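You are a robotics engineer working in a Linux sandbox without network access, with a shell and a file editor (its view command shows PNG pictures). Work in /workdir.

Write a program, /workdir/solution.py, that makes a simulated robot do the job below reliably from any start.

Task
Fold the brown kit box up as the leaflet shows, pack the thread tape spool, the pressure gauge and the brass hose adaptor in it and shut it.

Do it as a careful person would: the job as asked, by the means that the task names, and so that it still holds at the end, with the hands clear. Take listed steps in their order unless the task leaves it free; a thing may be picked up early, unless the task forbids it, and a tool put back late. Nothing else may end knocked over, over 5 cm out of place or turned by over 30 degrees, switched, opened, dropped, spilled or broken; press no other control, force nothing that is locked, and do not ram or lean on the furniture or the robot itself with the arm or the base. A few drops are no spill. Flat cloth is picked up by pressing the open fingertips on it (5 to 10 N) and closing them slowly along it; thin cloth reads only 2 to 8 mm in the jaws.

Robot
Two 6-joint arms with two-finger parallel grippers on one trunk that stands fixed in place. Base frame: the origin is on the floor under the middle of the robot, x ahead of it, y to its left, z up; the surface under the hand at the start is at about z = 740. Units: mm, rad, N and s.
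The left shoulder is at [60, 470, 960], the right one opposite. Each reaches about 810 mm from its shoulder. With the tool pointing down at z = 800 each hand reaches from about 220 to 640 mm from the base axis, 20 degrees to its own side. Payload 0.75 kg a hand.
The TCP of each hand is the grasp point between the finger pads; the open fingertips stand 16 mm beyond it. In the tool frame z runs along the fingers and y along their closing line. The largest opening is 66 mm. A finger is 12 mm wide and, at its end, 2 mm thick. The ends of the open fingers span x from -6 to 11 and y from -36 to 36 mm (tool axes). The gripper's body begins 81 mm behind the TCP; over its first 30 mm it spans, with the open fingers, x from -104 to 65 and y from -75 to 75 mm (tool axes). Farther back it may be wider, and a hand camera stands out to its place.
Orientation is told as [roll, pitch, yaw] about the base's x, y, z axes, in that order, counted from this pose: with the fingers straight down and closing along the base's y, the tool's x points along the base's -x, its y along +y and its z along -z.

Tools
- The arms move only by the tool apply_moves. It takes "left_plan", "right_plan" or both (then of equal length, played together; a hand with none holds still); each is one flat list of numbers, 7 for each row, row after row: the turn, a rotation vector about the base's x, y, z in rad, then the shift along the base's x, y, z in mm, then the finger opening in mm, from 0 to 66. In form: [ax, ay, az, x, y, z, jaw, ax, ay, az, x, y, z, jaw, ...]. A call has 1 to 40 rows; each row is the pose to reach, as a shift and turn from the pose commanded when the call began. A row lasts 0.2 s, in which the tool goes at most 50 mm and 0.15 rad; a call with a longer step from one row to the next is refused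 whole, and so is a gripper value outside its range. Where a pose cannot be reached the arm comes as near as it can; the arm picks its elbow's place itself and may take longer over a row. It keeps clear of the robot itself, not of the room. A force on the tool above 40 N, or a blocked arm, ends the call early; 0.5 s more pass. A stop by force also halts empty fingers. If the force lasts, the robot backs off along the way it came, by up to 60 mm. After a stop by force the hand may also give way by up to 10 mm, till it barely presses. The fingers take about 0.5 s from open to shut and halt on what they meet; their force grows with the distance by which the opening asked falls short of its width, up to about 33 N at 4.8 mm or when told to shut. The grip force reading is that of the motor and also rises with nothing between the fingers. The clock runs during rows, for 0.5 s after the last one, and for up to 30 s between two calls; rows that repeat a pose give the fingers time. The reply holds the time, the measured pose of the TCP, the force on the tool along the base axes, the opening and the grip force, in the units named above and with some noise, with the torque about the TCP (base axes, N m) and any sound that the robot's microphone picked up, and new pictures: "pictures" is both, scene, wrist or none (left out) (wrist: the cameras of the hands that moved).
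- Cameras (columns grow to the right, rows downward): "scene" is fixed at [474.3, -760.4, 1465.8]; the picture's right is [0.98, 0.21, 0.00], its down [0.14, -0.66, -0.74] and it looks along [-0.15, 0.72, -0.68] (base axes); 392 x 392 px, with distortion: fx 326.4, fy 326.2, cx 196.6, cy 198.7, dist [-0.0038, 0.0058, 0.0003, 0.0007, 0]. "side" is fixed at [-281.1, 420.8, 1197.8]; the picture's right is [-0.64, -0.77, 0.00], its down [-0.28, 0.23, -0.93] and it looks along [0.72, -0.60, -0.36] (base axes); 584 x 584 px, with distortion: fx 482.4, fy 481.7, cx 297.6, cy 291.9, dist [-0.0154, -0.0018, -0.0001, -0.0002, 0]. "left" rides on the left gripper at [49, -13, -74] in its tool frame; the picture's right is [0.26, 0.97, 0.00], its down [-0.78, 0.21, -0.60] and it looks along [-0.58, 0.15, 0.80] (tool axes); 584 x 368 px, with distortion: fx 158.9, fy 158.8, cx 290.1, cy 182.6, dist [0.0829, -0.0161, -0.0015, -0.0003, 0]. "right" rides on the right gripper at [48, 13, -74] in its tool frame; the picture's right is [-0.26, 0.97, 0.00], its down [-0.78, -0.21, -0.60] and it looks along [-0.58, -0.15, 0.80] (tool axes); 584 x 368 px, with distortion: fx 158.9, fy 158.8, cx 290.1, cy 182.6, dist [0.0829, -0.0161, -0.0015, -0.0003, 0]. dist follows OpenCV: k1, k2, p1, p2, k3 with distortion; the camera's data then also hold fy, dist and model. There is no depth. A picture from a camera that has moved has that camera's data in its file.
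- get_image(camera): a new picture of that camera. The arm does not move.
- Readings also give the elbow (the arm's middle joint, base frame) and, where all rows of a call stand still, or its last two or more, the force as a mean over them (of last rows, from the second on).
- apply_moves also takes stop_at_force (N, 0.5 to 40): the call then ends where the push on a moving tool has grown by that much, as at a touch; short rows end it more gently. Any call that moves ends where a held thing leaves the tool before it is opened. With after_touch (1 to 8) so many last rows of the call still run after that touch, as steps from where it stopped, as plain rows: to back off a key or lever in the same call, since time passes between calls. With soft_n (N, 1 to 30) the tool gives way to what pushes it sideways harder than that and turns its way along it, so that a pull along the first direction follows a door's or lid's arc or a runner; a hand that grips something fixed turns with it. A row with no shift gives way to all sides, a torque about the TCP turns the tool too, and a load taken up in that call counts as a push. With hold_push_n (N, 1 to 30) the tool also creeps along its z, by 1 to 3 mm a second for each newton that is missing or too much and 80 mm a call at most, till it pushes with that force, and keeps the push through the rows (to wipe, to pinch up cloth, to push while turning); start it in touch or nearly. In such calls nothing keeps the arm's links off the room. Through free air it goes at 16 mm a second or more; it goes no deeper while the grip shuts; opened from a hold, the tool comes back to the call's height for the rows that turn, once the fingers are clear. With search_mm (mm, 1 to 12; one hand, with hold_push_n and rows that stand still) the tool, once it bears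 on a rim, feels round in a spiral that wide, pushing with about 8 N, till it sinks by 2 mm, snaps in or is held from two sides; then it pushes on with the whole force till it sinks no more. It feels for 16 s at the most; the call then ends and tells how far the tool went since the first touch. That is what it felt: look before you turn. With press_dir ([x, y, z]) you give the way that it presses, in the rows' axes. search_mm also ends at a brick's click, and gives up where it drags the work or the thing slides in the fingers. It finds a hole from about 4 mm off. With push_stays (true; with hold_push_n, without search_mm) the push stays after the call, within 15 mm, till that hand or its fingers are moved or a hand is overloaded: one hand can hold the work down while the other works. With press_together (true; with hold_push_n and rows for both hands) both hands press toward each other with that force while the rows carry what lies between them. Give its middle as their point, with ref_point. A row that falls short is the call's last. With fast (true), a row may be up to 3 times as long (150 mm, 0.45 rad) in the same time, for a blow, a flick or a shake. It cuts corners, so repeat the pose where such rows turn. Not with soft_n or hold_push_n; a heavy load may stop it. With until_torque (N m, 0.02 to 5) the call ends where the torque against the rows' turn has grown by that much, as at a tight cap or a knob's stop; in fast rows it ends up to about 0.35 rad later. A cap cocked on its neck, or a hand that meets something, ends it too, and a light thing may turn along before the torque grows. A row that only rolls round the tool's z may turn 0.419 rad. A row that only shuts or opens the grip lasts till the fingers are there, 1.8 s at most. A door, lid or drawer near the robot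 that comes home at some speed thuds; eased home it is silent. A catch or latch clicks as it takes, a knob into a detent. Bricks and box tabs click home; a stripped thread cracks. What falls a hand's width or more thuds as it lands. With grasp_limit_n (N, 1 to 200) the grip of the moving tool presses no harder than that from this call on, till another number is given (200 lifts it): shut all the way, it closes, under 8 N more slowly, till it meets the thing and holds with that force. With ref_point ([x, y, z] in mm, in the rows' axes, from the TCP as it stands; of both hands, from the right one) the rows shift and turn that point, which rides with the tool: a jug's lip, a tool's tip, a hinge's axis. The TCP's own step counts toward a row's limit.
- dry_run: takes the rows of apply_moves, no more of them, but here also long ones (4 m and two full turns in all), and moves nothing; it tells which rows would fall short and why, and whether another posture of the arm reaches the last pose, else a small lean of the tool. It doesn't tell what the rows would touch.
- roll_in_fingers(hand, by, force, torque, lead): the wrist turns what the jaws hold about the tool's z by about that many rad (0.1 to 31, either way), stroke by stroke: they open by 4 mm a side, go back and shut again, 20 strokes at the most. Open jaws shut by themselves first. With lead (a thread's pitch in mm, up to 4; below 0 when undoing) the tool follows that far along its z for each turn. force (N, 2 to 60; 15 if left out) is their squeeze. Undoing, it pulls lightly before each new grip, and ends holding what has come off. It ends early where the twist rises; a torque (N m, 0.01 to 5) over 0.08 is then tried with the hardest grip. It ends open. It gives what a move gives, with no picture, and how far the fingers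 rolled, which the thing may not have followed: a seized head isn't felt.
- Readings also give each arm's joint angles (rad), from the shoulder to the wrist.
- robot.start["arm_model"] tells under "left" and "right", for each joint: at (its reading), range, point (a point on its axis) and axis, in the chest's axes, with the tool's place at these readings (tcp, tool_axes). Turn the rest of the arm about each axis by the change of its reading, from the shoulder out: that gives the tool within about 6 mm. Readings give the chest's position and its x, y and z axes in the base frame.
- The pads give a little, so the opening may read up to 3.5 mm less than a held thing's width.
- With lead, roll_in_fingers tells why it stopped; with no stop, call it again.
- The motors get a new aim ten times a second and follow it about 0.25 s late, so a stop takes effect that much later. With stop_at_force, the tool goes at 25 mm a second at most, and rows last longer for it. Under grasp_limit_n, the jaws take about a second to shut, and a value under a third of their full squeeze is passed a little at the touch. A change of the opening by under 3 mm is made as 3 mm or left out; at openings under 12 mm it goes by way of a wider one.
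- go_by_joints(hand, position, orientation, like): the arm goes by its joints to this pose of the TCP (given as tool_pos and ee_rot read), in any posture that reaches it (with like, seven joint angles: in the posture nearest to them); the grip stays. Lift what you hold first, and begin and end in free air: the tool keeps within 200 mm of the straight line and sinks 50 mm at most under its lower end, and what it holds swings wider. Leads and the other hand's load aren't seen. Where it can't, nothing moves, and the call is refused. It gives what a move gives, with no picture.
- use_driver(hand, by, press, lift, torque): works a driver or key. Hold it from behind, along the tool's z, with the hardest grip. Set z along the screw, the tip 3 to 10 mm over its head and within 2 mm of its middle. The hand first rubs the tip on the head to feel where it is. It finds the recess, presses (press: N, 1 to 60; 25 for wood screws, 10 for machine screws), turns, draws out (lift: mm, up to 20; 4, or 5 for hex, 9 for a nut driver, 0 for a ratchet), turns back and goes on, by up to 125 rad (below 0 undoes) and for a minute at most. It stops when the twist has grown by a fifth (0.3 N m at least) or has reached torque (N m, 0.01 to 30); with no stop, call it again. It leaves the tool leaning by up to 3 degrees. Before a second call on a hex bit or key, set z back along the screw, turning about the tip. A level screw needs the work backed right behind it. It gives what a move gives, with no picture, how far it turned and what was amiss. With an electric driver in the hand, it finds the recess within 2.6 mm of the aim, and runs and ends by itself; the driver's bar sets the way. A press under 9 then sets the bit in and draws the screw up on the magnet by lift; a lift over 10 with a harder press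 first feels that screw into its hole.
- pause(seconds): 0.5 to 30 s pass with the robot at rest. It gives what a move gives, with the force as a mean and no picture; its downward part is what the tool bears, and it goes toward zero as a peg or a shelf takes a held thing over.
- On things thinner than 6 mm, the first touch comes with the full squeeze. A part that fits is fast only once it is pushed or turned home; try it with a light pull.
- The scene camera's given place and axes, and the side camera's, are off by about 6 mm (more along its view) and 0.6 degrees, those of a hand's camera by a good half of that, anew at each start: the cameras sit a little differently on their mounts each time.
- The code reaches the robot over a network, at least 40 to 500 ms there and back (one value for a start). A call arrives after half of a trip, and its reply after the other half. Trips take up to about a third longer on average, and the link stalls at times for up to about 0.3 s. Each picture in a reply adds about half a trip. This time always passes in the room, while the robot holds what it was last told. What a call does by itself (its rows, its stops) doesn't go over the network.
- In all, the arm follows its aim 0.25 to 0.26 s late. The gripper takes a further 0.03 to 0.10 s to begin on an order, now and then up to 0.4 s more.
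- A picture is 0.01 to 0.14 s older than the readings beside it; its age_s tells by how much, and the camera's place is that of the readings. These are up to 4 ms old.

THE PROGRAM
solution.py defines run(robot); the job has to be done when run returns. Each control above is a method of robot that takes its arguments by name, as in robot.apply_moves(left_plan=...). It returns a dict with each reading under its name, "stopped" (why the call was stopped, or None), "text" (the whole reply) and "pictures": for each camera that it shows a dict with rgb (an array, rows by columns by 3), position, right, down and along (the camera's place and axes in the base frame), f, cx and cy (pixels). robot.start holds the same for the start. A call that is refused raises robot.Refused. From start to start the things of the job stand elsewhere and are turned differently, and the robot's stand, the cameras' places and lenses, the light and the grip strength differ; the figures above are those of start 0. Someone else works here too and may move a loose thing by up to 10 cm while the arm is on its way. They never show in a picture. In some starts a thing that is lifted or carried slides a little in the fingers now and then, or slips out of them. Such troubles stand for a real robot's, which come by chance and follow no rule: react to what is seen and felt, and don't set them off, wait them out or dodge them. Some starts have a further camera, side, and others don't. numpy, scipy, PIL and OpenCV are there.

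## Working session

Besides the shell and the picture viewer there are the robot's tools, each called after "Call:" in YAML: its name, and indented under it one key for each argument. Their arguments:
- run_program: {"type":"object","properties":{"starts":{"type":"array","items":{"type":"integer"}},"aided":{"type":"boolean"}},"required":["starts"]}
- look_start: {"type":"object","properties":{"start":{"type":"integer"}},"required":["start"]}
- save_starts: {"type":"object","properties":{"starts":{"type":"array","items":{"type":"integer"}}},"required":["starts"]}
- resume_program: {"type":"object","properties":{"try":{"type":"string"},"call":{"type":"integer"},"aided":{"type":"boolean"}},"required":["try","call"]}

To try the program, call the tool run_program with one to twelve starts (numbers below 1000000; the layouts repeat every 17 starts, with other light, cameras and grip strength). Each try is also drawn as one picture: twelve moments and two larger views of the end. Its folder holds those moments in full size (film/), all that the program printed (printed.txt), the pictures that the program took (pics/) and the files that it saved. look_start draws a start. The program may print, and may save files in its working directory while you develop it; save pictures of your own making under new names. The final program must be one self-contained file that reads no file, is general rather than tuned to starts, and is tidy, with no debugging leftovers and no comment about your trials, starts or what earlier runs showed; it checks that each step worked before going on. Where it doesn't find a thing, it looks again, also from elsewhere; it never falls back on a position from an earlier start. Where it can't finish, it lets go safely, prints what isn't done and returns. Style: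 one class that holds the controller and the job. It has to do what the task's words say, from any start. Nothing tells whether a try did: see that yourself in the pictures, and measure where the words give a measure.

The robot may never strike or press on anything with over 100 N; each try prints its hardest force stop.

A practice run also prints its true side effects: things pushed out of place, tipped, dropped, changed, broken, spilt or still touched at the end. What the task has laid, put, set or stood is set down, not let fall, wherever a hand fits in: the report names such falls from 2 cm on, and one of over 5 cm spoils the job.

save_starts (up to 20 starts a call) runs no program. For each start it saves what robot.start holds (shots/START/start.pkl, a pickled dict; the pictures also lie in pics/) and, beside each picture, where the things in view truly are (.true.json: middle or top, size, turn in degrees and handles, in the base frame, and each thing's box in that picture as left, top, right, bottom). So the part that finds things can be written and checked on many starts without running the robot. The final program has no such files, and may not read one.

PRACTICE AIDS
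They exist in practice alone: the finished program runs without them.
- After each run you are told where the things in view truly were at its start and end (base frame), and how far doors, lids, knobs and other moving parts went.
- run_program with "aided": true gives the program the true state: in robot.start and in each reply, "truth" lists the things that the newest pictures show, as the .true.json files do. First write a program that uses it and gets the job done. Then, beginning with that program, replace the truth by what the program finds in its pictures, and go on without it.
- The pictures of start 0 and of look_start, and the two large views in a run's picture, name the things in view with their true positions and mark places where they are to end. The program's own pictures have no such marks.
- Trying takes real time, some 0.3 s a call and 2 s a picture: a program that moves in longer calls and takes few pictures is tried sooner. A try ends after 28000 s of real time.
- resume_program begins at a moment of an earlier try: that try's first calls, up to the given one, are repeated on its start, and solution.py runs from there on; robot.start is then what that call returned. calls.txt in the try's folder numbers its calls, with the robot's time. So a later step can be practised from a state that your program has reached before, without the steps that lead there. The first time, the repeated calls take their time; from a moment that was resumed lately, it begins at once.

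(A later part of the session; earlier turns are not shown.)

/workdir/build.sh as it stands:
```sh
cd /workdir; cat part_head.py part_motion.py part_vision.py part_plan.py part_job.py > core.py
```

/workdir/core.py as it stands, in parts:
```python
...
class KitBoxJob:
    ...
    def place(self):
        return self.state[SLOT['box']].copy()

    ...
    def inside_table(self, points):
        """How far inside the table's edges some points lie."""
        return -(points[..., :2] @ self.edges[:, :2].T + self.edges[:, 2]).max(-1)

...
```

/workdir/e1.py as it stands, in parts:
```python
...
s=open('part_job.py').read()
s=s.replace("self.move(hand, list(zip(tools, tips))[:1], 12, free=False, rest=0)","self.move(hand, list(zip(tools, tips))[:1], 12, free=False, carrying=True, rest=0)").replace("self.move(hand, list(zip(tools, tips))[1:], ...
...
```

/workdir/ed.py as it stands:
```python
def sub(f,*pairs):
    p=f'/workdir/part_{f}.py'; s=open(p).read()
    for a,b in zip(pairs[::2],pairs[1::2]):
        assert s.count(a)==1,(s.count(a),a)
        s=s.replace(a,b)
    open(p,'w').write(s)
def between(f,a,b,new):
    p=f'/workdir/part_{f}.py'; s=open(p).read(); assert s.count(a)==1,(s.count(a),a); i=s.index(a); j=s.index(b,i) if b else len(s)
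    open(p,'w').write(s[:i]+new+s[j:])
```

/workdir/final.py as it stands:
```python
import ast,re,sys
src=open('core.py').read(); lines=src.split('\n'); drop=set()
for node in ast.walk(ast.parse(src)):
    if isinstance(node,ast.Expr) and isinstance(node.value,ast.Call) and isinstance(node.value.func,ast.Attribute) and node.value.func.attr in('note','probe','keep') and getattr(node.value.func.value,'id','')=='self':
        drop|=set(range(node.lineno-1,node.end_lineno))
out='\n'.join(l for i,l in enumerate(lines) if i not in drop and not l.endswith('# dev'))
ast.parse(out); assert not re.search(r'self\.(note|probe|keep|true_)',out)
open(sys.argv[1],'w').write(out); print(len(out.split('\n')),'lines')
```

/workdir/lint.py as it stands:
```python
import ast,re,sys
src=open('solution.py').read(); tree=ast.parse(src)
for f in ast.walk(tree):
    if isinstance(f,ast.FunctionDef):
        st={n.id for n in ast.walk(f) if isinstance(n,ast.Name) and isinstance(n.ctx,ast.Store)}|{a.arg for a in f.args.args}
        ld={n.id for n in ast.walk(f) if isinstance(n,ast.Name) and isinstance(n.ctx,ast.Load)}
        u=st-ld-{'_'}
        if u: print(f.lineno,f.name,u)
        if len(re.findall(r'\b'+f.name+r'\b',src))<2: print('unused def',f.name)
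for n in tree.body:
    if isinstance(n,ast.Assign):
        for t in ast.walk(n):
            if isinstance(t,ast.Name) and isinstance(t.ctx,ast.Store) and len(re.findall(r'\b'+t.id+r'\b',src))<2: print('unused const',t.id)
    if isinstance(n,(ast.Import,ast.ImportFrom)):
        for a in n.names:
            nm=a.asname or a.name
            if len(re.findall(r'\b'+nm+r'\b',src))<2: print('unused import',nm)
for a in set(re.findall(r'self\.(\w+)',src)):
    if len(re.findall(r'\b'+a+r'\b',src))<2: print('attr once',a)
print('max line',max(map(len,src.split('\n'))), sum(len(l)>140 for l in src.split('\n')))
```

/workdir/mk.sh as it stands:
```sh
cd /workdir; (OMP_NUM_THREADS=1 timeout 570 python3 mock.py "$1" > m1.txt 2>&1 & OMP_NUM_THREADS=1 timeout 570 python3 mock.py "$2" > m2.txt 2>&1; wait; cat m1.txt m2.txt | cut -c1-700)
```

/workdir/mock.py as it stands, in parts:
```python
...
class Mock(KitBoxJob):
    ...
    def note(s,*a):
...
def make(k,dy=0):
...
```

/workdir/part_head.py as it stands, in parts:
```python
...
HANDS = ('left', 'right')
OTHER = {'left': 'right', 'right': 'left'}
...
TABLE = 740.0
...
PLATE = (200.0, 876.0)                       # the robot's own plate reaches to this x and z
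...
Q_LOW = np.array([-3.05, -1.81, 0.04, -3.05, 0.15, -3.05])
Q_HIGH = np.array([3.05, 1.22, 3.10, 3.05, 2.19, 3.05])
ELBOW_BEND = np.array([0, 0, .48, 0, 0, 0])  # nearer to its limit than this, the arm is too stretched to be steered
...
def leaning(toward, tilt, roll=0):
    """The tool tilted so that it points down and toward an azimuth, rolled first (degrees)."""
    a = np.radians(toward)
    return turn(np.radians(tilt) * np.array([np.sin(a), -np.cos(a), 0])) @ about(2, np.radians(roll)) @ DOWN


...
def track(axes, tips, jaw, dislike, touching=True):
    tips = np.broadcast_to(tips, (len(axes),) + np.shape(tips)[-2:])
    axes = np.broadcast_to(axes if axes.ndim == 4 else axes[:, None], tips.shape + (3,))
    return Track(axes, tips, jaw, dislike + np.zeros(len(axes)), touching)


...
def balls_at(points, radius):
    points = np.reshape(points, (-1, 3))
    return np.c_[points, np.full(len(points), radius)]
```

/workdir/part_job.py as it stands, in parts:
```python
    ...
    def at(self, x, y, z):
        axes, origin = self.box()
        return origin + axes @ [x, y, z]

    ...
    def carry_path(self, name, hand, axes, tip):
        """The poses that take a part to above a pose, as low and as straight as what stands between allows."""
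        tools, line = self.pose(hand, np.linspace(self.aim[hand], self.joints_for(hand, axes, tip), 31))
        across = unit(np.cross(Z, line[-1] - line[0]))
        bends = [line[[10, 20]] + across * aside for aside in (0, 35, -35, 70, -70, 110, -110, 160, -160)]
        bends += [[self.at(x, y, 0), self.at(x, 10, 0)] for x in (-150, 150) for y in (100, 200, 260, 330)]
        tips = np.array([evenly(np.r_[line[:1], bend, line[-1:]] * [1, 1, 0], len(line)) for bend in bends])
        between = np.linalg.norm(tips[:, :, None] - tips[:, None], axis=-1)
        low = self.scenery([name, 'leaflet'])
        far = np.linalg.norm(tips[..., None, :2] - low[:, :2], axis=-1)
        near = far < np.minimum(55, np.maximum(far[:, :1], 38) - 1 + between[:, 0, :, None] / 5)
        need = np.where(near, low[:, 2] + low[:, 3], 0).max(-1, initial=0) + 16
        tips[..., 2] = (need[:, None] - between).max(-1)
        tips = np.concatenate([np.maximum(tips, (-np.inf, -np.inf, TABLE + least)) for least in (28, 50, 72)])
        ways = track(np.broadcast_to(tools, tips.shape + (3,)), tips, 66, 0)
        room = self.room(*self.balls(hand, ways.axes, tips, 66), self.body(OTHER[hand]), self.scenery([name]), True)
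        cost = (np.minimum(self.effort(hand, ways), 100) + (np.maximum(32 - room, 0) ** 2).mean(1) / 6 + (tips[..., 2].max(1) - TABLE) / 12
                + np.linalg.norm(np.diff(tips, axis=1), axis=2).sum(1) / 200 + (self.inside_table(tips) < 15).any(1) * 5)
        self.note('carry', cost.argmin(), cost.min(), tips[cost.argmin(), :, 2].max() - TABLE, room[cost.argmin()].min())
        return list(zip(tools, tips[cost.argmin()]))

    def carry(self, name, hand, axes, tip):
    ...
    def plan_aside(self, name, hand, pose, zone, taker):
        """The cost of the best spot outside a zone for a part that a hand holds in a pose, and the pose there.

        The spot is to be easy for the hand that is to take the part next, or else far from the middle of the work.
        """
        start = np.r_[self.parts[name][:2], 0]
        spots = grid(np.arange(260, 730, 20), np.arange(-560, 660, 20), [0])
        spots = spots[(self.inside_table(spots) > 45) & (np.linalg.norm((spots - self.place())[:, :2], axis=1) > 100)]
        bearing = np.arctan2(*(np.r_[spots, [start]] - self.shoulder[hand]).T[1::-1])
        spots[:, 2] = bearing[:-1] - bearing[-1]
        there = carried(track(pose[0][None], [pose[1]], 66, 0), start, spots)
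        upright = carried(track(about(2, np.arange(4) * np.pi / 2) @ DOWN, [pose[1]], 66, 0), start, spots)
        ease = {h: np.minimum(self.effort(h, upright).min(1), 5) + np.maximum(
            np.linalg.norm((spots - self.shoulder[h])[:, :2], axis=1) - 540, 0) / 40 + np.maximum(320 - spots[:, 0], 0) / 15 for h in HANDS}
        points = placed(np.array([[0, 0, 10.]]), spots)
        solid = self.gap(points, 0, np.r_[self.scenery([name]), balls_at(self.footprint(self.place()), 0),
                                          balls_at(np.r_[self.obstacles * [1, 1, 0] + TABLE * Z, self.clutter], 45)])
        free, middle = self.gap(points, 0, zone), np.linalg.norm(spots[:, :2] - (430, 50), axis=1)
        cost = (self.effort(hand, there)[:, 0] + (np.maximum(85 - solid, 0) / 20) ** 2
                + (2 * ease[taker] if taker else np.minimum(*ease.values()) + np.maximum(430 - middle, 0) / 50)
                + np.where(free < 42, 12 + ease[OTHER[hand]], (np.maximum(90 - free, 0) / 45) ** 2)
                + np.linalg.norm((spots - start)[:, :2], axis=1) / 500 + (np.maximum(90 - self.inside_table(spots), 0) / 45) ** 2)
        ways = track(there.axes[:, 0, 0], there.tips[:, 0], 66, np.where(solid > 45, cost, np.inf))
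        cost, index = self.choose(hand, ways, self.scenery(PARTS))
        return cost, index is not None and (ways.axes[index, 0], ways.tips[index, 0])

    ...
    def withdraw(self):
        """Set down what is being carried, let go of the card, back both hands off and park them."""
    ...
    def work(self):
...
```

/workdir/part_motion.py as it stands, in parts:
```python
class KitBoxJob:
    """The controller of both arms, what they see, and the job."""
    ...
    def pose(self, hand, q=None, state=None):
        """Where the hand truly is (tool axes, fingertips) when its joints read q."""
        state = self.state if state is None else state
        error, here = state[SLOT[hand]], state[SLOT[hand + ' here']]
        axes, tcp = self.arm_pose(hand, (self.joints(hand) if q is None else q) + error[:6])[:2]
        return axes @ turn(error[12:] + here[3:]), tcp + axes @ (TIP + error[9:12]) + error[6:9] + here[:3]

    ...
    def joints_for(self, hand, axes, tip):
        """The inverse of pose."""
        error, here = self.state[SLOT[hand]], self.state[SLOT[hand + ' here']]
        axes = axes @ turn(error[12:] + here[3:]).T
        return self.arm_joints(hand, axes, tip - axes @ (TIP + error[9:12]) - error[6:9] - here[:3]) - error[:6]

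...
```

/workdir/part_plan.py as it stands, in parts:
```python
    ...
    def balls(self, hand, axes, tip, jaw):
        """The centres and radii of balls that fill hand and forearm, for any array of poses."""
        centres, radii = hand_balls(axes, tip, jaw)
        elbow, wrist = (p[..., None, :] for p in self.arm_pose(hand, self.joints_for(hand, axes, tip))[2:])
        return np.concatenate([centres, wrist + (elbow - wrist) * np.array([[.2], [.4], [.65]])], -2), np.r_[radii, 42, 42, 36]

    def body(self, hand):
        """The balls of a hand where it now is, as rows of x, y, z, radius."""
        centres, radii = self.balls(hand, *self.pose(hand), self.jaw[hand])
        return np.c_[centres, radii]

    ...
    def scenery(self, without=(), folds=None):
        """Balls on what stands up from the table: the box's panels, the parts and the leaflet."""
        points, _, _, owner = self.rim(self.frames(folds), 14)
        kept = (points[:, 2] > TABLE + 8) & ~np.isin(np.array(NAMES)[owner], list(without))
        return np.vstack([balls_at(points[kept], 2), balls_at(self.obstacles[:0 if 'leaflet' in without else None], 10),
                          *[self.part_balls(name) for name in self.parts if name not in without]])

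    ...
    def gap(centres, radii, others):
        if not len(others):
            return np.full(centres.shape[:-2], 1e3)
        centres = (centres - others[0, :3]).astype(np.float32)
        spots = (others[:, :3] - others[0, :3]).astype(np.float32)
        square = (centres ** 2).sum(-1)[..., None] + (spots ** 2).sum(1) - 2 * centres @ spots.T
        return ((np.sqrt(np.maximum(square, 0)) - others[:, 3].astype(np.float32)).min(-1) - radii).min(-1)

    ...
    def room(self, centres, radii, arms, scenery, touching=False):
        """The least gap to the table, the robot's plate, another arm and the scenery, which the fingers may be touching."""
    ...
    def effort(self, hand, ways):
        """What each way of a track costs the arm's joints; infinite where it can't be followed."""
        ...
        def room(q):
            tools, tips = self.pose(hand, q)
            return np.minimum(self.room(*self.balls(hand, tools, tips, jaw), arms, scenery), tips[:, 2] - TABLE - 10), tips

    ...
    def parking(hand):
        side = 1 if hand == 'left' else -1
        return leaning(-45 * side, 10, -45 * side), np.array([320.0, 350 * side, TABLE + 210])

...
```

```bash
cd /workdir && sed -n 1,60p mock.py | cut -c1-220; sh mk.sh "[11,3]" "[10,6]" | cut -c1-300 | tail -30
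```

```text
from core import *
import tools,time,sys,traceback
np.set_printoptions(precision=1,suppress=True,linewidth=200)
N={'spool':'thread tape spool','gauge':'pressure gauge','adaptor':'brass hose adaptor'}
class R:
    Refused=KeyError
    def __init__(s,st): s.start=st
class Mock(KitBoxJob):
    verbose=False; rows=0; held=None
    def note(s,*a):
        a=[round(float(x),2) if isinstance(x,float) else x for x in a]
        if a[0]=='shift': s.log+=f' >{a[1][0]}({a[3][0]:.0f},{a[3][1]:.0f},{np.degrees(a[3][2]):.0f})'
        if a[0]=='team': s.last=a[1]
        if a[0]=='DONE' and a[1][:4] not in('find','keep','get '): s.log+=f' {a[1].split("the ")[1].replace("front ear","fe").replace("back ear","be")}:{s.last:.1f}'
        if a[0]=='aside': s.log+=f' [{a[1][:2]} {a[2][0]} {a[5][0]:.0f},{a[5][1]:.0f}]'
        if a[0]=='carry': s.log+=f' c{a[1]}/{a[2]:.0f}/{a[3]:.0f}/{a[4]:.0f}'
        if a[0]=='AGAIN': s.log+=' again'
        if s.verbose: print(*a)
    def probe(s,*a): pass
    def keep(s,*a): pass
    def joints(s,h): return s.aim[h] if hasattr(s,'aim') else super().joints(h)
    def play(s,rows,rest=1,**k):
        s.rows+=max(map(len,rows.values()))+rest+2.5
        for h,own in rows.items():
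            for q,j,f in own:
                if (q<Q_LOW).any() or (q>Q_HIGH).any(): traceback.print_stack(limit=4); raise RuntimeError(f'cannot reach {q}')
            s.aim[h],s.jaw[h],s.load[h]=own[-1]; s.reading[h+'_opening']=s.jaw[h]
        s.heard+='click'
    def lift(s,h,*a): KitBoxJob.lift(s,h,*a); s.assume(a[-1][4],3)
    def wait(s,t): s.rows+=5*t
    def shot(s,c,r=None): return {'camera':c}
    def fit(s,*a): return 99
    def refit_box(s,*a): return True
    def measure(s,*a): return True
    def grips(s,*a): return True
    def parallax(s,*a): return np.zeros(3)
    def evidence(s,*a,**k): return 99,0
    def true_folds(s): return {}
    def find_box(s,shots,m,*a): return m,1
    def spot_part(s,n,shots,m,span,least=0): s.parts[n]=np.r_[m[:2],s.parts[n][2]]; return True
    def likeliest(s,shot,states,scores): s.assume(states[0],3); return scores
    def recover(s): raise KeyboardInterrupt
    def survey(s): pass
def make(k,dy=0):
    st=tools.load(k); T=tools.truth(k); d=Mock(R(st)); d.log=''
    shots=[KitBoxJob.shot(d,c,st) for c in d.fixed]
    b=T['brown kit box']; d.state[SLOT['box']]=*b['centre'][:2],np.radians(b['yaw'])
    for h in HANDS: d.mount[h]=(np.eye(3),np.array([45,-13 if h=='left' else 13,-90.]))
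    d.find_leaflet(shots); d.find_table(shots); d.clutter=d.clutter[:0]
    G=grid(np.arange(100,850,10),np.arange(-650,750,10)); G=G[d.inside_table(G)>0]
    d.edges=ConvexHull(np.r_[G,[[800,0],[650,-300],[800,500],[400,650]]+([[330,-500],[700,-500]] if k not in(3,4,6,10,11,13) else [])]).equations
    for n,m in N.items():
        c=T.get(m,{'centre':[480,-330],'yaw':0}); d.parts[n]=np.array([*c['centre'][:2],np.radians(c['yaw']-90)*(n=='gauge')])
    for h in HANDS: d.park(h)
    return d
if __name__=='__main__':
  for k in eval(sys.argv[1]):
    t=time.time(); d=make(k); d.verbose=len(sys.argv)>2
    try: d.work()
    except (KeyboardInterrupt,RuntimeError) as e: d.log+=f' FAILED {e}'
  File "/workdir/core.py", line 1696, in fetch
    self.set_aside(name, balls_at(self.footprint(self.place()), 70))
    ~~~~~~~~~~~~~~^^^^^^^^^^^^^^^^^^^^^^^^^^^^^^^^^^^^^^^^^^^^^^^^^^
  File "/workdir/core.py", line 1677, in set_aside
    self.note('aside', name, hand, self.parts[name], pose[1])
    ~~~~~~~~~^^^^^^^^^^^^^^^^^^^^^^^^^^^^^^^^^^^^^^^^^^^^^^^^
  File "/workdir/mock.py", line 15, in note
    if a[0]=='aside': s.log+=f' [{a[1][:2]} {a[2][0]} {a[5][0]:.0f},{a[5][1]:.0f}]'
                                                       ~^^^
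IndexError: list index out of range
Traceback (most recent call last):
  File "/workdir/mock.py", line 59, in <module>
    try: d.work()
         ~~~~~~^^
  File "/workdir/core.py", line 2322, in work
    self.repeat(f'get at the {name}', self.fetch, None, name)
    ~~~~~~~~~~~^^^^^^^^^^^^^^^^^^^^^^^^^^^^^^^^^^^^^^^^^^^^^^
  File "/workdir/core.py", line 2293, in repeat
    if trouble and check and check(*details) or step(*details):
                                                ~~~~^^^^^^^^^^
  File "/workdir/core.py", line 1696, in fetch
    self.set_aside(name, balls_at(self.footprint(self.place()), 70))
    ~~~~~~~~~~~~~~^^^^^^^^^^^^^^^^^^^^^^^^^^^^^^^^^^^^^^^^^^^^^^^^^^
  File "/workdir/core.py", line 1677, in set_aside
    self.note('aside', name, hand, self.parts[name], pose[1])
    ~~~~~~~~~^^^^^^^^^^^^^^^^^^^^^^^^^^^^^^^^^^^^^^^^^^^^^^^^
  File "/workdir/mock.py", line 15, in note
    if a[0]=='aside': s.log+=f' [{a[1][:2]} {a[2][0]} {a[5][0]:.0f},{a[5][1]:.0f}]'
                                                       ~^^^
IndexError: list index out of range
```

```bash
cd /workdir && sed -i 's/{a\[5\]\[0\]:.0f},{a\[5\]\[1\]:.0f}/{a[4][0]:.0f},{a[4][1]:.0f}/' mock.py && cat > t43.py <<'E'
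from mock import *
d=make(5); rng=np.random.default_rng(1); bad=n=0
for i in range(400):
    h=HANDS[i%2]; tip=np.r_[rng.uniform(300,720),rng.uniform(-500,500),TABLE+rng.uniform(5,115)]; axes=leaning(rng.uniform(0,360),rng.uniform(0,50),rng.uniform(0,360))
    q=d.joints_for(h,axes,tip)
    if not((q>Q_LOW+ELBOW_BEND*.8).all() and (q<Q_HIGH).all()): continue
    if d.room(*d.balls(h,axes,tip,40),d.body(OTHER[h]),d.scenery())<0: continue
    d.aim[h]=q; n+=1
    try: d.withdraw()
    except RuntimeError as e: bad+=1; print(h,tip,q,e); d.aim[h]=d.joints_for(h,*d.parking(h))
print(n,bad)
E
python3 t43.py 2>&1 | tail; sh mk.sh "[11,3]" "[10,6]" | cut -c1-700 | tail -30
```

```text
128 0
11 58s sim 848s  [sp l 321,641] c22/10/50/12 [ga r 582,-240] c0/4/28/61 side+:2.4 [ad r 480,-180] c0/3/28/96 >l(425,85,80) side-:1.2 fe+:1.2 >l(425,85,35) be+:0.6 be-:0.9 fe-:1.4 >l(394,23,-10) front wall:3.2 >r(456,-70,5) flap:3.7 >r(456,-70,20) wing+:1.4 >r(487,-8,50) wing-:4.5 >r(363,-39,-40) lid:2.5 c17/7/71/79 adaptor:1.5 [sp l 320,161] c40/53/72/-19 [sp r 521,-139] c38/10/72/34 c17/7/71/59 spool:0.2 c17/7/72/96 gauge:0.0 contents:0.0 >r(425,-70,-10) lid:0.4
3 65s sim 1005s  [ga r 562,-241] c0/3/28/87 [ad r 500,-160] c0/4/28/31 [sp l 641,201] c0/3/28/37 >l(415,117,63) side-:1.4 >l(445,88,93) side+:1.4 fe+:0.9 >l(445,88,33) be+:0.6 be-:1.1 fe-:2.5 [ad r 582,-161] c0/3/28/64 >l(383,-5,33) front wall:3.3 >r(414,-5,33) flap:3.9 wing+:1.7 >l(476,-5,48) wing-:5.1 >l(414,57,18) lid:1.6 >r(445,-98,48) [ad r 319,42] c35/12/128/59 [ad r 580,-157] c38/9/87/45 >l(445,119,33) [ad r 341,1] c18/7/50/19 c18/7/71/68 adaptor:0.1 >l(414,-5,33) [sp l 561,79] c0/3/28/57 >l(414,26,18) [sp l 540,239] c0/3/28/41 c17/7/71/51 spool:0.2 >r(383,-5,-27) c17/7/72/86 gauge:0.2 contents:0.2 lid:1.3
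10 65s sim 907s  [ad l 362,642] c5/9/28/18 [sp l 461,-81] c0/4/28/30 side+:2.9 [sp r 560,-200] c0/3/28/94 [ga l 320,582] c22/9/71/35 >l(403,134,41) side-:1.7 be+:0.7 >l(434,103,71) fe+:1.4 >l(434,72,41) be-:0.7 fe-:1.0 >l(403,41,26) front wall:4.0 >r(434,10,26) flap:4.3 wing+:1.6 >l(527,-21,41) >l(496,165,116) wing-:1.9 >l(434,134,191) >l(372,72,221) lid:4.1 >l(403,103,281) c25/9/71/29 adaptor:0.3 [sp r 420,-60] c0/3/28/72 [sp l 341,339] c35/9/72/27 c17/7/71/76 spool:0.2 c23/9/72/59 gauge:0.1 contents:0.1 >l(434,103,191) lid:0.5
6 50s sim 832s  [ad r 602,-301] c4/4/28/88 [sp r 541,-220] c0/3/28/87 [ga l 563,220] c0/5/28/33 side+:4.3 >l(410,100,53) side-:1.1 be+:1.0 be-:1.9 fe+:2.5 fe-:2.9 >l(410,69,38) front wall:3.9 >r(441,-55,8) flap:3.5 wing+:1.6 >l(503,7,53) wing-:4.3 >l(379,69,8) lid:1.8 >r(441,-86,-52) c17/8/71/81 adaptor:2.4 c34/7/72/96 spool:0.2 [ga l 320,20] c26/6/50/29 c34/7/72/60 gauge:0.0 contents:0.0 >r(441,-55,-7) lid:0.4
```

```bash
cd /workdir && cat > t44.py <<'E'
from mock import *
import matplotlib
E
cat > t44.py <<'E'
from mock import *
orig=KitBoxJob.carry_path
def cp(s,name,hand,axes,tip):
    path=orig(s,name,hand,axes,tip); A=np.array([p[0] for p in path]); T=np.array([p[1] for p in path])
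    c,r=s.balls(hand,A,T,66); palm=10
    leaf=s.gap(c[:,palm:],r[palm:],balls_at(s.obstacles,10)); rest=s.gap(c[:,palm:],r[palm:],s.scenery([name,'leaflet']))
    plate=(np.hypot(np.maximum(c[...,0]-PLATE[0],0),np.maximum(c[...,2]-PLATE[1],0))-r).min(-1)
    if min(leaf.min(),rest.min(),plate.min())<15:
        print(name,hand,'leaf',leaf.min().round(),'rest',rest.min().round(),'plate',plate.min().round(),'effort',s.effort(hand,track(A[None],T[None],66,0)))
        print(np.c_[T,leaf,rest,plate][::3].round().astype(int).T); print(s.obstacles[[0,13,-14,-1]].round(),s.place())
    return path
KitBoxJob.carry_path=cp
d=make(int(sys.argv[1])); d.work()
E
python3 t44.py 11
```

```text
spool left leaf 27.0 rest 157.0 plate 12.0 effort [0.1]
[[645 616 586 556 525 491 458 424 390 355 321]
 [130 183 236 288 340 391 441 492 542 591 641]
 [790 790 790 790 790 790 790 790 790 790 790]
 [ 92  95  88  78  69  62  53  42  31  35  39]
 [157 184 209 240 275 313 356 401 449 498 550]
 [188 193 187 178 158 134 110  86  62  38  12]]
[[ 369.  511.  740.]
 [ 467.  604. 1005.]
 [ 658.  206.  740.]
 [ 756.  299. 1005.]] [394.  116.    1.7]
spool left leaf -25.0 rest 67.0 plate 45.0 effort [0.]
[[320 310 301 292 294 295 296 300 307 313 320]
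 [641 594 546 499 450 402 353 305 257 209 161]
 [812 812 812 812 812 812 812 812 812 812 812]
 [ 21 -25   8  55  78 108 139 170 200 230 262]
 [403 361 318 262 207 159 122  94  78  83  67]
 [ 78  69  60  52  54  53  48  45  46  47  49]]
[[ 369.  511.  740.]
 [ 467.  604. 1005.]
 [ 658.  206.  740.]
 [ 756.  299. 1005.]] [363.  -39.   -0.7]
```

```bash
cd /workdir && python3 - <<'E'
from ed import *
sub('job','''        tools, line = self.pose(hand, np.linspace(self.aim[hand], self.joints_for(hand, axes, tip), 31))
        across''','''        tools, line = self.pose(hand, np.linspace(self.aim[hand], self.joints_for(hand, axes, tip), 31))
        across''',
'''        """The poses that take a part to above a pose, as low and as straight as what stands between allows."""
''','''        """The poses that take a part to above a pose, as low and as straight as what stands between allows.

        The tool turns all along the way or, where that leaves too little room, late or early.
        """
''',
'''        ways = track(np.broadcast_to(tools, tips.shape + (3,)), tips, 66, 0)
        room = self.room(*self.balls(hand, ways.axes, tips, 66), self.body(OTHER[hand]), self.scenery([name]), True)
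        cost = (np.minimum(self.effort(hand, ways), 100) + (np.maximum(32 - room, 0) ** 2).mean(1) / 6 + (tips[..., 2].max(1) - TABLE) / 12
                + np.linalg.norm(np.diff(tips, axis=1), axis=2).sum(1) / 200 + (self.inside_table(tips) < 15).any(1) * 5)
        self.note('carry', cost.argmin(), cost.min(), tips[cost.argmin(), :, 2].max() - TABLE, room[cost.argmin()].min())
        return list(zip(tools, tips[cost.argmin()]))
''','''        toll = ((tips[..., 2].max(1) - TABLE) / 12 + np.linalg.norm(np.diff(tips, axis=1), axis=2).sum(1) / 200
                + (self.inside_table(tips) < 15).any(1) * 5)
        options, steps = [], np.arange(len(line))
        for timing in (steps, 2 * steps - steps[-1], 2 * steps):
            turning = tools[np.clip(timing, 0, steps[-1])]
            ways = track(np.broadcast_to(turning, tips.shape + (3,)), tips, 66, 0)
            room = self.room(*self.balls(hand, ways.axes, tips, 66), self.body(OTHER[hand]), self.scenery([name]), True)
            cost = (toll + np.minimum(self.effort(hand, ways), 100) + (np.maximum(32 - room, 0) ** 2).mean(1) / 6
                    + 2 * np.maximum(5 - room.min(1), 0))
            best = cost.argmin()
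            options.append((cost[best], list(zip(turning, tips[best]))))
            self.note('carry', best, cost[best], tips[best, :, 2].max() - TABLE, room[best].min())
            if room[best].min() > 15 and cost[best] < 100:
                break
        return min(options, key=lambda option: option[0])[1]
''')
E
sh build.sh; python3 t44.py 11
```

```text
spool left leaf 22.0 rest 157.0 plate 12.0 effort [0.1]
[[645 616 586 556 525 491 458 424 390 355 321]
 [130 183 236 288 340 391 441 492 542 591 641]
 [790 790 790 790 790 790 790 790 790 790 790]
 [ 92 101  95  83  67  52  43  33  25  29  39]
 [157 163 174 198 233 276 327 381 436 493 550]
 [188 184 184 183 183 182 148 115  81  46  12]]
[[ 369.  511.  740.]
 [ 467.  604. 1005.]
 [ 658.  206.  740.]
 [ 756.  299. 1005.]] [394.  116.    1.7]
spool left leaf -3.0 rest 67.0 plate 18.0 effort [0.]
[[320 295 269 244 244 245 246 258 279 299 320]
 [641 596 551 506 455 404 352 303 255 208 161]
 [812 812 812 812 812 812 812 812 812 812 812]
 [ 21  -3  12  50  81 111 163 191 211 234 262]
 [403 369 340 315 276 231 167 117  83  82  67]
 [ 78  55  34  19  19  19  19  24  30  38  49]]
[[ 369.  511.  740.]
 [ 467.  604. 1005.]
 [ 658.  206.  740.]
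 [ 756.  299. 1005.]] [363.  -39.   -0.7]
```

```bash
cd /workdir && python3 - <<'E'
from ed import *
sub('job','''        free, middle = self.gap(points, 0, zone), np.linalg.norm(spots[:, :2] - (430, 50), axis=1)
        cost = (self.effort(hand, there)[:, 0] + (np.maximum(85 - solid, 0) / 20) ** 2
''','''        free, middle = self.gap(points, 0, zone), np.linalg.norm(spots[:, :2] - (430, 50), axis=1)
        passage = self.gap(np.linspace(points[:, 0], self.at(0, 0, 10), 15, axis=1), 0, balls_at(self.obstacles, 0))
        cost = (self.effort(hand, there)[:, 0] + (np.maximum(85 - solid, 0) / 20) ** 2 + (np.maximum(100 - passage, 0) / 20) ** 2
''','''        The spot is to be easy for the hand that is to take the part next, or else far from the middle of the work.
''','''        The spot is to be easy for the hand that is to take the part next, or else far from the middle of the work,
        and not behind the leaflet.
''')
E
sh build.sh; sh mk.sh "[11,3,4,13]" "[10,6,0,1]" | cut -c1-700 | tail -30
```

```text
11 45s sim 848s  [sp l 321,641] c22/10/50/12 c5/13/28/12 c22/10/50/12 [ga r 582,-240] c0/4/28/61 side+:2.4 [ad r 480,-180] c0/3/28/96 >l(425,85,80) side-:1.2 fe+:1.2 >l(425,85,35) be+:0.6 be-:0.9 fe-:1.4 >l(394,23,-10) front wall:3.2 >r(456,-70,5) flap:3.7 >r(456,-70,20) wing+:1.4 >r(487,-8,50) wing-:4.5 >r(363,-39,-40) lid:2.5 c17/7/71/79 adaptor:1.5 [sp l 320,161] c40/102/72/-19 c42/41/72/3 c40/93/72/-18 [sp r 521,-139] c38/10/72/34 c17/7/71/59 spool:0.2 c17/7/72/96 gauge:0.0 contents:0.0 >r(425,-70,-10) lid:0.4
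3 47s sim 1005s  [ga r 562,-241] c0/3/28/87 [ad r 500,-160] c0/4/28/31 [sp l 641,201] c0/3/28/37 >l(415,117,63) side-:1.4 >l(445,88,93) side+:1.4 fe+:0.9 >l(445,88,33) be+:0.6 be-:1.1 fe-:2.5 [ad r 582,-161] c0/3/28/64 >l(383,-5,33) front wall:3.3 >r(414,-5,33) flap:3.9 wing+:1.7 >l(476,-5,48) wing-:5.1 >l(414,57,18) lid:1.6 >r(445,-98,48) [ad r 319,42] c35/12/128/59 [ad r 580,-157] c38/9/87/45 >l(445,119,33) [ad r 341,1] c18/7/50/19 c18/7/71/68 adaptor:0.1 >l(414,-5,33) [sp l 561,79] c0/3/28/57 >l(414,26,18) [sp l 540,239] c0/3/28/41 c17/7/71/51 spool:0.2 >r(383,-5,-27) c17/7/72/86 gauge:0.2 contents:0.2 lid:1.3
4 56s sim 964s  [sp r 561,-180] c0/3/28/92 [ga r 483,-100] c0/3/28/36 [ad l 300,622] c5/6/28/26 >l(445,133,25) side-:2.5 >l(507,103,85) side+:2.0 >l(476,134,85) fe+:1.0 >l(383,134,40) be+:0.6 >l(383,103,40) fe-:1.2 >l(445,134,40) be-:1.0 [ga r 642,-261] c0/4/34/35 >l(383,72,40) front wall:4.5 >l(538,10,55) flap:4.1 wing+:1.0 >l(569,72,100) wing-:4.0 >l(414,41,-20) lid:3.7 >l(445,103,-65) c23/9/71/35 adaptor:0.1 [sp r 361,20] c34/7/72/38 c0/7/72/95 spool:0.2 [ga r 482,-60] c0/4/28/57 [ga l 463,300] c35/8/72/39 c36/7/72/92 gauge:0.4 contents:0.4 >l(445,103,10) lid:0.9
13 62s sim 861s  [sp r 601,-300] c0/3/28/88 [ga l 420,-82] c0/4/28/64 >l(392,152,40) side-:2.5 [ad l 320,640] c41/9/72/31 >l(454,67,85) side+:1.1 fe+:1.1 >l(423,129,40) be+:0.7 be-:1.0 [ga r 540,-220] c0/3/28/77 >l(392,67,40) fe-:0.8 front wall:4.2 >r(454,-57,10) flap:3.6 wing+:1.8 >r(516,-57,40) wing-:4.7 >r(361,5,-35) lid:2.9 >r(423,-57,-65) [ad l 321,61] c4/7/28/18 c17/9/71/44 adaptor:1.9 c18/8/71/79 spool:0.6 c34/7/72/96 gauge:0.4 contents:0.4 >r(454,-57,-5) lid:0.3
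10 54s sim 991s  [ad r 583,-220] c0/3/28/58 [sp l 460,-81] c0/3/28/39 side+:2.8 [sp r 520,-140] c0/3/28/94 [ga l 320,622] c7/6/28/30 >l(403,134,41) side-:1.7 be+:0.7 >l(434,103,71) fe+:1.4 >l(434,72,56) be-:0.9 fe-:2.3 [sp r 661,-299] c0/4/38/88 >l(434,41,26) front wall:4.2 >r(434,10,26) flap:4.3 wing+:1.6 >l(527,-21,41) >l(496,165,116) wing-:1.9 >l(434,41,11) lid:3.8 >l(465,134,101) [ad r 421,-40] c0/4/28/41 [ad l 401,298] c35/8/72/52 c17/7/71/87 adaptor:0.1 [sp r 421,-40] c1/4/28/45 [sp l 400,299] c35/8/72/52 c34/7/72/95 spool:0.2 c38/8/72/34 gauge:0.1 contents:0.1 >l(496,72,176) lid:0.6
6 36s sim 832s  [ad r 602,-301] c4/4/28/88 [sp r 541,-220] c0/3/28/87 [ga l 563,220] c0/5/28/33 side+:4.3 >l(410,100,53) side-:1.1 be+:1.0 be-:1.9 fe+:2.5 fe-:2.9 >l(410,69,38) front wall:3.9 >r(441,-55,8) flap:3.5 wing+:1.6 >l(503,7,53) wing-:4.3 >l(379,69,8) lid:1.8 >r(441,-86,-52) c17/8/71/81 adaptor:2.4 c34/7/72/96 spool:0.2 [ga l 320,20] c26/6/50/29 c34/7/72/60 gauge:0.0 contents:0.0 >r(441,-55,-7) lid:0.4
0 80s sim 770s  [ga r 581,-360] c0/3/28/92 side+:2.3 >l(376,130,189) side-:1.4 fe-:1.0 be+:1.7 >l(438,192,159) fe+:0.5 be-:1.9 >l(376,99,174) front wall:2.6 flap:5.5 wing-:2.0 >l(500,68,144) wing+:5.2 >l(469,68,39) >l(407,37,9) lid:0.9 >r(407,-56,9) c35/8/72/54 adaptor:0.2 c18/7/72/73 spool:0.2 c18/8/72/87 gauge:0.1 contents:0.1 lid:0.6
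1 45s sim 696s  side-:2.5 >r(410,-1,-45) side+:1.6 be-:1.0 fe+:1.0 fe-:2.0 >l(379,30,-0) be+:0.6 front wall:3.2 >l(441,-32,15) flap:3.9 wing+:1.6 >r(534,-32,60) wing-:4.1 >l(410,30,-0) lid:0.8 >l(410,-63,-0) c35/8/72/95 adaptor:0.3 c17/7/72/74 spool:0.2 c17/7/72/55 gauge:0.0 contents:0.0 lid:0.3
```

```bash
cd /workdir && sh build.sh && python3 final.py solution.py && python3 lint.py && python3 -c "import solution" && cp solution.py sol_075.py && awk 'length>140{print FILENAME":"NR": "$0}' solution.py
```

```text
2316 lines
unused def __init__
max line 144 4
solution.py:88:         (-sign * x, y, ((y - 180) / 40) ** 2 + (x / 60) ** 2) for x in (10, 25, 40) for y in (140, 160, 180, 205, 225)], 158, 3.6, 0, 8, 96, 89)
solution.py:1900:         stops = self.push_stops(name, fold.further, axes, end, first, goal - 22 * (not fold.dwell), fold.crease, fold.pry * (1 + harder / 8))
solution.py:2003:             point, out, face = self.spot('inner', (0, -171.9), {'front': angle, 'top': self.folds()['top'] + 7 * bool(i), 'inner': 5 * bool(i)})
solution.py:2174:             rows[hand].append((self.joints_for(hand, axes, self.cradle(axes, back, lid, 57)), 57, -press * Z - .6 * push * (face @ way) * way))
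```

Call:
run_program:
  starts: [67,68,69,70,71,72,74,78,79,81,82,83]

```text
start 67: the program ran to its end; ended at 1113 s after 357 calls; force stops 0; side effects: none; picture: runs/075_start67/film.png
truly, at the start (base frame, mm): brown kit box middle [369.0, 129.0, 741.0], turned 5.0 degrees; thread tape spool middle [422.0, -295.0, 749.0], turned 153.0 degrees; brown kit box inside top [368.0, 131.0, 743.0], turned 5.0 degrees; pressure gauge middle [330.0, -232.0, 750.0], turned -83.0 degrees; brass hose adaptor middle [226.0, -224.0, 751.0], turned -155.0 degrees; brown kit box left side middle [262.0, 119.0, 741.0], turned to -0.0 degrees (shut 90.0, open 0.0); brown kit box left front ear middle [270.0, 27.0, 741.0], turned to -0.0 degrees (shut 90.0, open 0.0); brown kit box front wall middle [377.0, 37.0, 741.0], turned to -0.0 degrees (shut 90.0, open 0.0); brown kit box wall top middle [380.0, 8.0, 741.0], turned to -0.0 degrees (shut 90.0, open 0.0); brown kit box left back ear middle [254.0, 211.0, 741.0], turned to 0.0 degrees (shut 90.0, open 0.0); brown kit box inner wall middle [382.0, -20.0, 741.0], turned to -0.0 degrees (shut 90.0, open 0.0); brown kit box back wall middle [360.0, 221.0, 741.0], turned to -0.0 degrees (shut 90.0, open 0.0); brown kit box right side middle [475.0, 139.0, 741.0], turned to -0.0 degrees (shut 90.0, open 0.0); brown kit box right front ear middle [484.0, 47.0, 741.0], turned to -0.0 degrees (shut 90.0, open 0.0); brown kit box left lid wing middle [256.0, 302.0, 741.0], turned to 0.0 degrees (shut 90.0, open 0.0); brown kit box lid middle [352.0, 308.0, 741.0], turned to -0.0 degrees (shut 90.0, open 0.0)
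truly, at the end (base frame, mm): brown kit box wall top middle [368.0, -110.0, 793.0], turned to 81.3 degrees (shut 90.0, open 0.0); brown kit box front wall middle [367.0, -114.0, 767.0], turned to 89.5 degrees (shut 90.0, open 0.0); brown kit box inner wall middle [369.0, -107.0, 768.0], turned to 97.8 degrees (shut 90.0, open 0.0); brown kit box lid flap middle [370.0, -102.0, 765.0], turned to 84.4 degrees (shut 90.0, open 0.0); brown kit box lid middle [382.0, -41.0, 789.0], turned to 95.3 degrees (shut 90.0, open 0.0); brown kit box left side middle [300.0, -32.0, 767.0], turned to 89.8 degrees (shut 90.0, open 0.0); brown kit box right side middle [460.0, -64.0, 767.0], turned to 90.1 degrees (shut 90.0, open 0.0); brown kit box left lid wing middle [308.0, -29.0, 770.0], turned to 97.7 degrees (shut 90.0, open 0.0); brown kit box right lid wing middle [455.0, -57.0, 770.0], turned to 95.4 degrees (shut 90.0, open 0.0); brown kit box left back ear middle [340.0, 24.0, 767.0], turned to 89.5 degrees (shut 90.0, open 0.0); brown kit box back wall middle [393.0, 18.0, 767.0], turned to 87.7 degrees (shut 90.0, open 0.0); brown kit box right back ear middle [444.0, 4.0, 767.0], turned to 89.5 degrees (shut 90.0, open 0.0)
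truly, parts that move: brown kit box left side turns from 90 (shut) to 0 (open) degrees: -0 at the start, -0 to 150.3 on the way, 89.8 at the end; brown kit box left front ear turns from 90 (shut) to 0 (open) degrees: -0 at the start, -43.1 to 150.9 on the way, 89.6 at the end; brown kit box front wall turns from 90 (shut) to 0 (open) degrees: -0 at the start, -4.7 to 90.5 on the way, 89.5 at the end; brown kit box wall top turns from 90 (shut) to 0 (open) degrees: -0 at the start, -0.1 to 98.3 on the way, 81.3 at the end; brown kit box left back ear turns from 90 (shut) to 0 (open) degrees: 0 at the start, -43.1 to 147.5 on the way, 89.5 at the end; brown kit box inner wall turns from 90 (shut) to 0 (open) degrees: -0 at the start, -1.6 to 107.7 on the way, 97.8 at the end; brown kit box back wall turns from 90 (shut) to 0 (open) degrees: -0 at the start, -3.6 to 90.5 on the way, 87.7 at the end; brown kit box right side turns from 90 (shut) to 0 (open) degrees: -0 at the start, -0 to 158.9 on the way, 90.1 at the end
The box is folded, packed and shut.

start 68: the program ran to its end; ended at 1262 s after 381 calls; force stops 0; side effects: none; picture: runs/075_start68/film.png
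truly, at the start (base frame, mm): brown kit box middle [438.0, 68.0, 741.0], turned 159.0 degrees; thread tape spool middle [402.0, -331.0, 749.0], turned -169.0 degrees; brown kit box inside top [437.0, 67.0, 743.0], turned 159.0 degrees; pressure gauge middle [628.0, -266.0, 750.0], turned -35.0 degrees; brass hose adaptor middle [312.0, -283.0, 751.0], turned 146.0 degrees; brown kit box right side middle [338.0, 106.0, 741.0], turned to -0.0 degrees (shut 90.0, open 0.0); brown kit box right back ear middle [305.0, 20.0, 741.0], turned to 0.0 degrees (shut 90.0, open 0.0); brown kit box back wall middle [405.0, -18.0, 741.0], turned to -0.0 degrees (shut 90.0, open 0.0); brown kit box right front ear middle [370.0, 192.0, 741.0], turned to -0.0 degrees (shut 90.0, open 0.0); brown kit box right lid wing middle [284.0, -69.0, 741.0], turned to 0.0 degrees (shut 90.0, open 0.0); brown kit box front wall middle [470.0, 155.0, 741.0], turned to -0.0 degrees (shut 90.0, open 0.0); brown kit box lid middle [375.0, -100.0, 741.0], turned to -0.0 degrees (shut 90.0, open 0.0); brown kit box lid flap middle [346.0, -177.0, 741.0], turned to 0.0 degrees (shut 90.0, open 0.0); brown kit box wall top middle [480.0, 182.0, 741.0], turned to -0.0 degrees (shut 90.0, open 0.0); brown kit box left side middle [538.0, 31.0, 741.0], turned to -0.0 degrees (shut 90.0, open 0.0); brown kit box left back ear middle [506.0, -55.0, 741.0], turned to 0.0 degrees (shut 90.0, open 0.0)
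truly, at the end (base frame, mm): brown kit box middle [397.0, -42.0, 741.0], turned 7.0 degrees; thread tape spool middle [359.0, -54.0, 752.0], turned -101.0 degrees; brown kit box inside top [397.0, -40.0, 743.0], turned 7.0 degrees; pressure gauge middle [433.0, -50.0, 753.0], turned -83.0 degrees; brass hose adaptor middle [402.0, -27.0, 754.0], turned 11.0 degrees; brown kit box wall top middle [405.0, -105.0, 793.0], turned to 81.9 degrees (shut 90.0, open 0.0); brown kit box front wall middle [406.0, -108.0, 767.0], turned to 89.5 degrees (shut 90.0, open 0.0); brown kit box inner wall middle [405.0, -101.0, 768.0], turned to 97.2 degrees (shut 90.0, open 0.0); brown kit box lid flap middle [404.0, -97.0, 766.0], turned to 85.1 degrees (shut 90.0, open 0.0); brown kit box left side middle [316.0, -53.0, 767.0], turned to 90.0 degrees (shut 90.0, open 0.0); brown kit box left lid wing middle [323.0, -47.0, 771.0], turned to 98.0 degrees (shut 90.0, open 0.0); brown kit box lid middle [396.0, -35.0, 790.0], turned to 94.7 degrees (shut 90.0, open 0.0); brown kit box back wall middle [389.0, 25.0, 767.0], turned to 87.7 degrees (shut 90.0, open 0.0); brown kit box left back ear middle [337.0, 14.0, 767.0], turned to 89.5 degrees (shut 90.0, open 0.0); brown kit box right back ear middle [442.0, 28.0, 767.0], turned to 89.7 degrees (shut 90.0, open 0.0); brown kit box right lid wing middle [472.0, -28.0, 771.0], turned to 93.3 degrees (shut 90.0, open 0.0)
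truly, parts that move: brown kit box right side turns from 90 (shut) to 0 (open) degrees: -0 at the start, -0 to 155.5 on the way, 89.7 at the end; brown kit box right back ear turns from 90 (shut) to 0 (open) degrees: 0 at the start, -61.2 to 148.5 on the way, 89.7 at the end; brown kit box back wall turns from 90 (shut) to 0 (open) degrees: -0 at the start, -3.3 to 90.5 on the way, 87.7 at the end; brown kit box right front ear turns from 90 (shut) to 0 (open) degrees: -0 at the start, -61.2 to 150.9 on the way, 89.6 at the end; brown kit box right lid wing turns from 90 (shut) to 0 (open) degrees: 0 at the start, 0 to 158.2 on the way, 93.3 at the end; brown kit box front wall turns from 90 (shut) to 0 (open) degrees: -0 at the start, -0 to 90.5 on the way, 89.5 at the end; brown kit box lid turns from 90 (shut) to 0 (open) degrees: -0 at the start, -0.3 to 94.7 on the way, 94.7 at the end; brown kit box lid flap turns from 90 (shut) to 0 (open) degrees: 0 at the start, 0 to 122.3 on the way, 85.1 at the end
The box is folded, packed and shut.

start 69: the program ran to its end; ended at 1177 s after 372 calls; force stops 1, the hardest at 40 N; side effects: none; picture: runs/075_start69/film.png
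truly, at the start (base frame, mm): brown kit box middle [472.0, -32.0, 741.0], turned 15.0 degrees; thread tape spool middle [560.0, -259.0, 749.0], turned 38.0 degrees; brown kit box inside top [471.0, -30.0, 743.0], turned 15.0 degrees; pressure gauge middle [325.0, -250.0, 750.0], turned 152.0 degrees; brass hose adaptor middle [379.0, -329.0, 751.0], turned -64.0 degrees; brown kit box left back ear middle [345.0, 30.0, 741.0], turned to 0.0 degrees (shut 90.0, open 0.0); brown kit box left lid wing middle [333.0, 120.0, 741.0], turned to 0.0 degrees (shut 90.0, open 0.0); brown kit box left side middle [368.0, -59.0, 741.0], turned to -0.0 degrees (shut 90.0, open 0.0); brown kit box back wall middle [448.0, 57.0, 741.0], turned to -0.0 degrees (shut 90.0, open 0.0); brown kit box lid middle [426.0, 141.0, 741.0], turned to -0.0 degrees (shut 90.0, open 0.0); brown kit box left front ear middle [392.0, -149.0, 741.0], turned to -0.0 degrees (shut 90.0, open 0.0); brown kit box lid flap middle [405.0, 221.0, 741.0], turned to 0.0 degrees (shut 90.0, open 0.0); brown kit box right back ear middle [552.0, 84.0, 741.0], turned to 0.0 degrees (shut 90.0, open 0.0); brown kit box front wall middle [495.0, -121.0, 741.0], turned to -0.0 degrees (shut 90.0, open 0.0); brown kit box inner wall middle [510.0, -177.0, 741.0], turned to -0.0 degrees (shut 90.0, open 0.0); brown kit box right lid wing middle [518.0, 169.0, 741.0], turned to 0.0 degrees (shut 90.0, open 0.0)
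truly, at the end (base frame, mm): brown kit box middle [417.0, -74.0, 741.0], turned -3.0 degrees; thread tape spool middle [377.0, -77.0, 752.0], turned 55.0 degrees; brown kit box inside top [418.0, -72.0, 743.0], turned -3.0 degrees; pressure gauge middle [446.0, -88.0, 753.0], turned -94.0 degrees; brass hose adaptor middle [425.0, -41.0, 754.0], turned -124.0 degrees; brown kit box wall top middle [414.0, -137.0, 793.0], turned to 84.5 degrees (shut 90.0, open 0.0); brown kit box front wall middle [414.0, -141.0, 767.0], turned to 89.5 degrees (shut 90.0, open 0.0); brown kit box inner wall middle [414.0, -134.0, 768.0], turned to 94.6 degrees (shut 90.0, open 0.0); brown kit box lid flap middle [414.0, -129.0, 766.0], turned to 84.9 degrees (shut 90.0, open 0.0); brown kit box left side middle [337.0, -69.0, 767.0], turned to 91.5 degrees (shut 90.0, open 0.0); brown kit box lid middle [418.0, -67.0, 790.0], turned to 94.9 degrees (shut 90.0, open 0.0); brown kit box left lid wing middle [342.0, -65.0, 771.0], turned to 94.0 degrees (shut 90.0, open 0.0); brown kit box right lid wing middle [492.0, -73.0, 771.0], turned to 98.8 degrees (shut 90.0, open 0.0); brown kit box right side middle [499.0, -79.0, 767.0], turned to 90.2 degrees (shut 90.0, open 0.0); brown kit box left back ear middle [369.0, -8.0, 766.0], turned to 89.5 degrees (shut 90.0, open 0.0); brown kit box back wall middle [421.0, -6.0, 767.0], turned to 87.7 degrees (shut 90.0, open 0.0)
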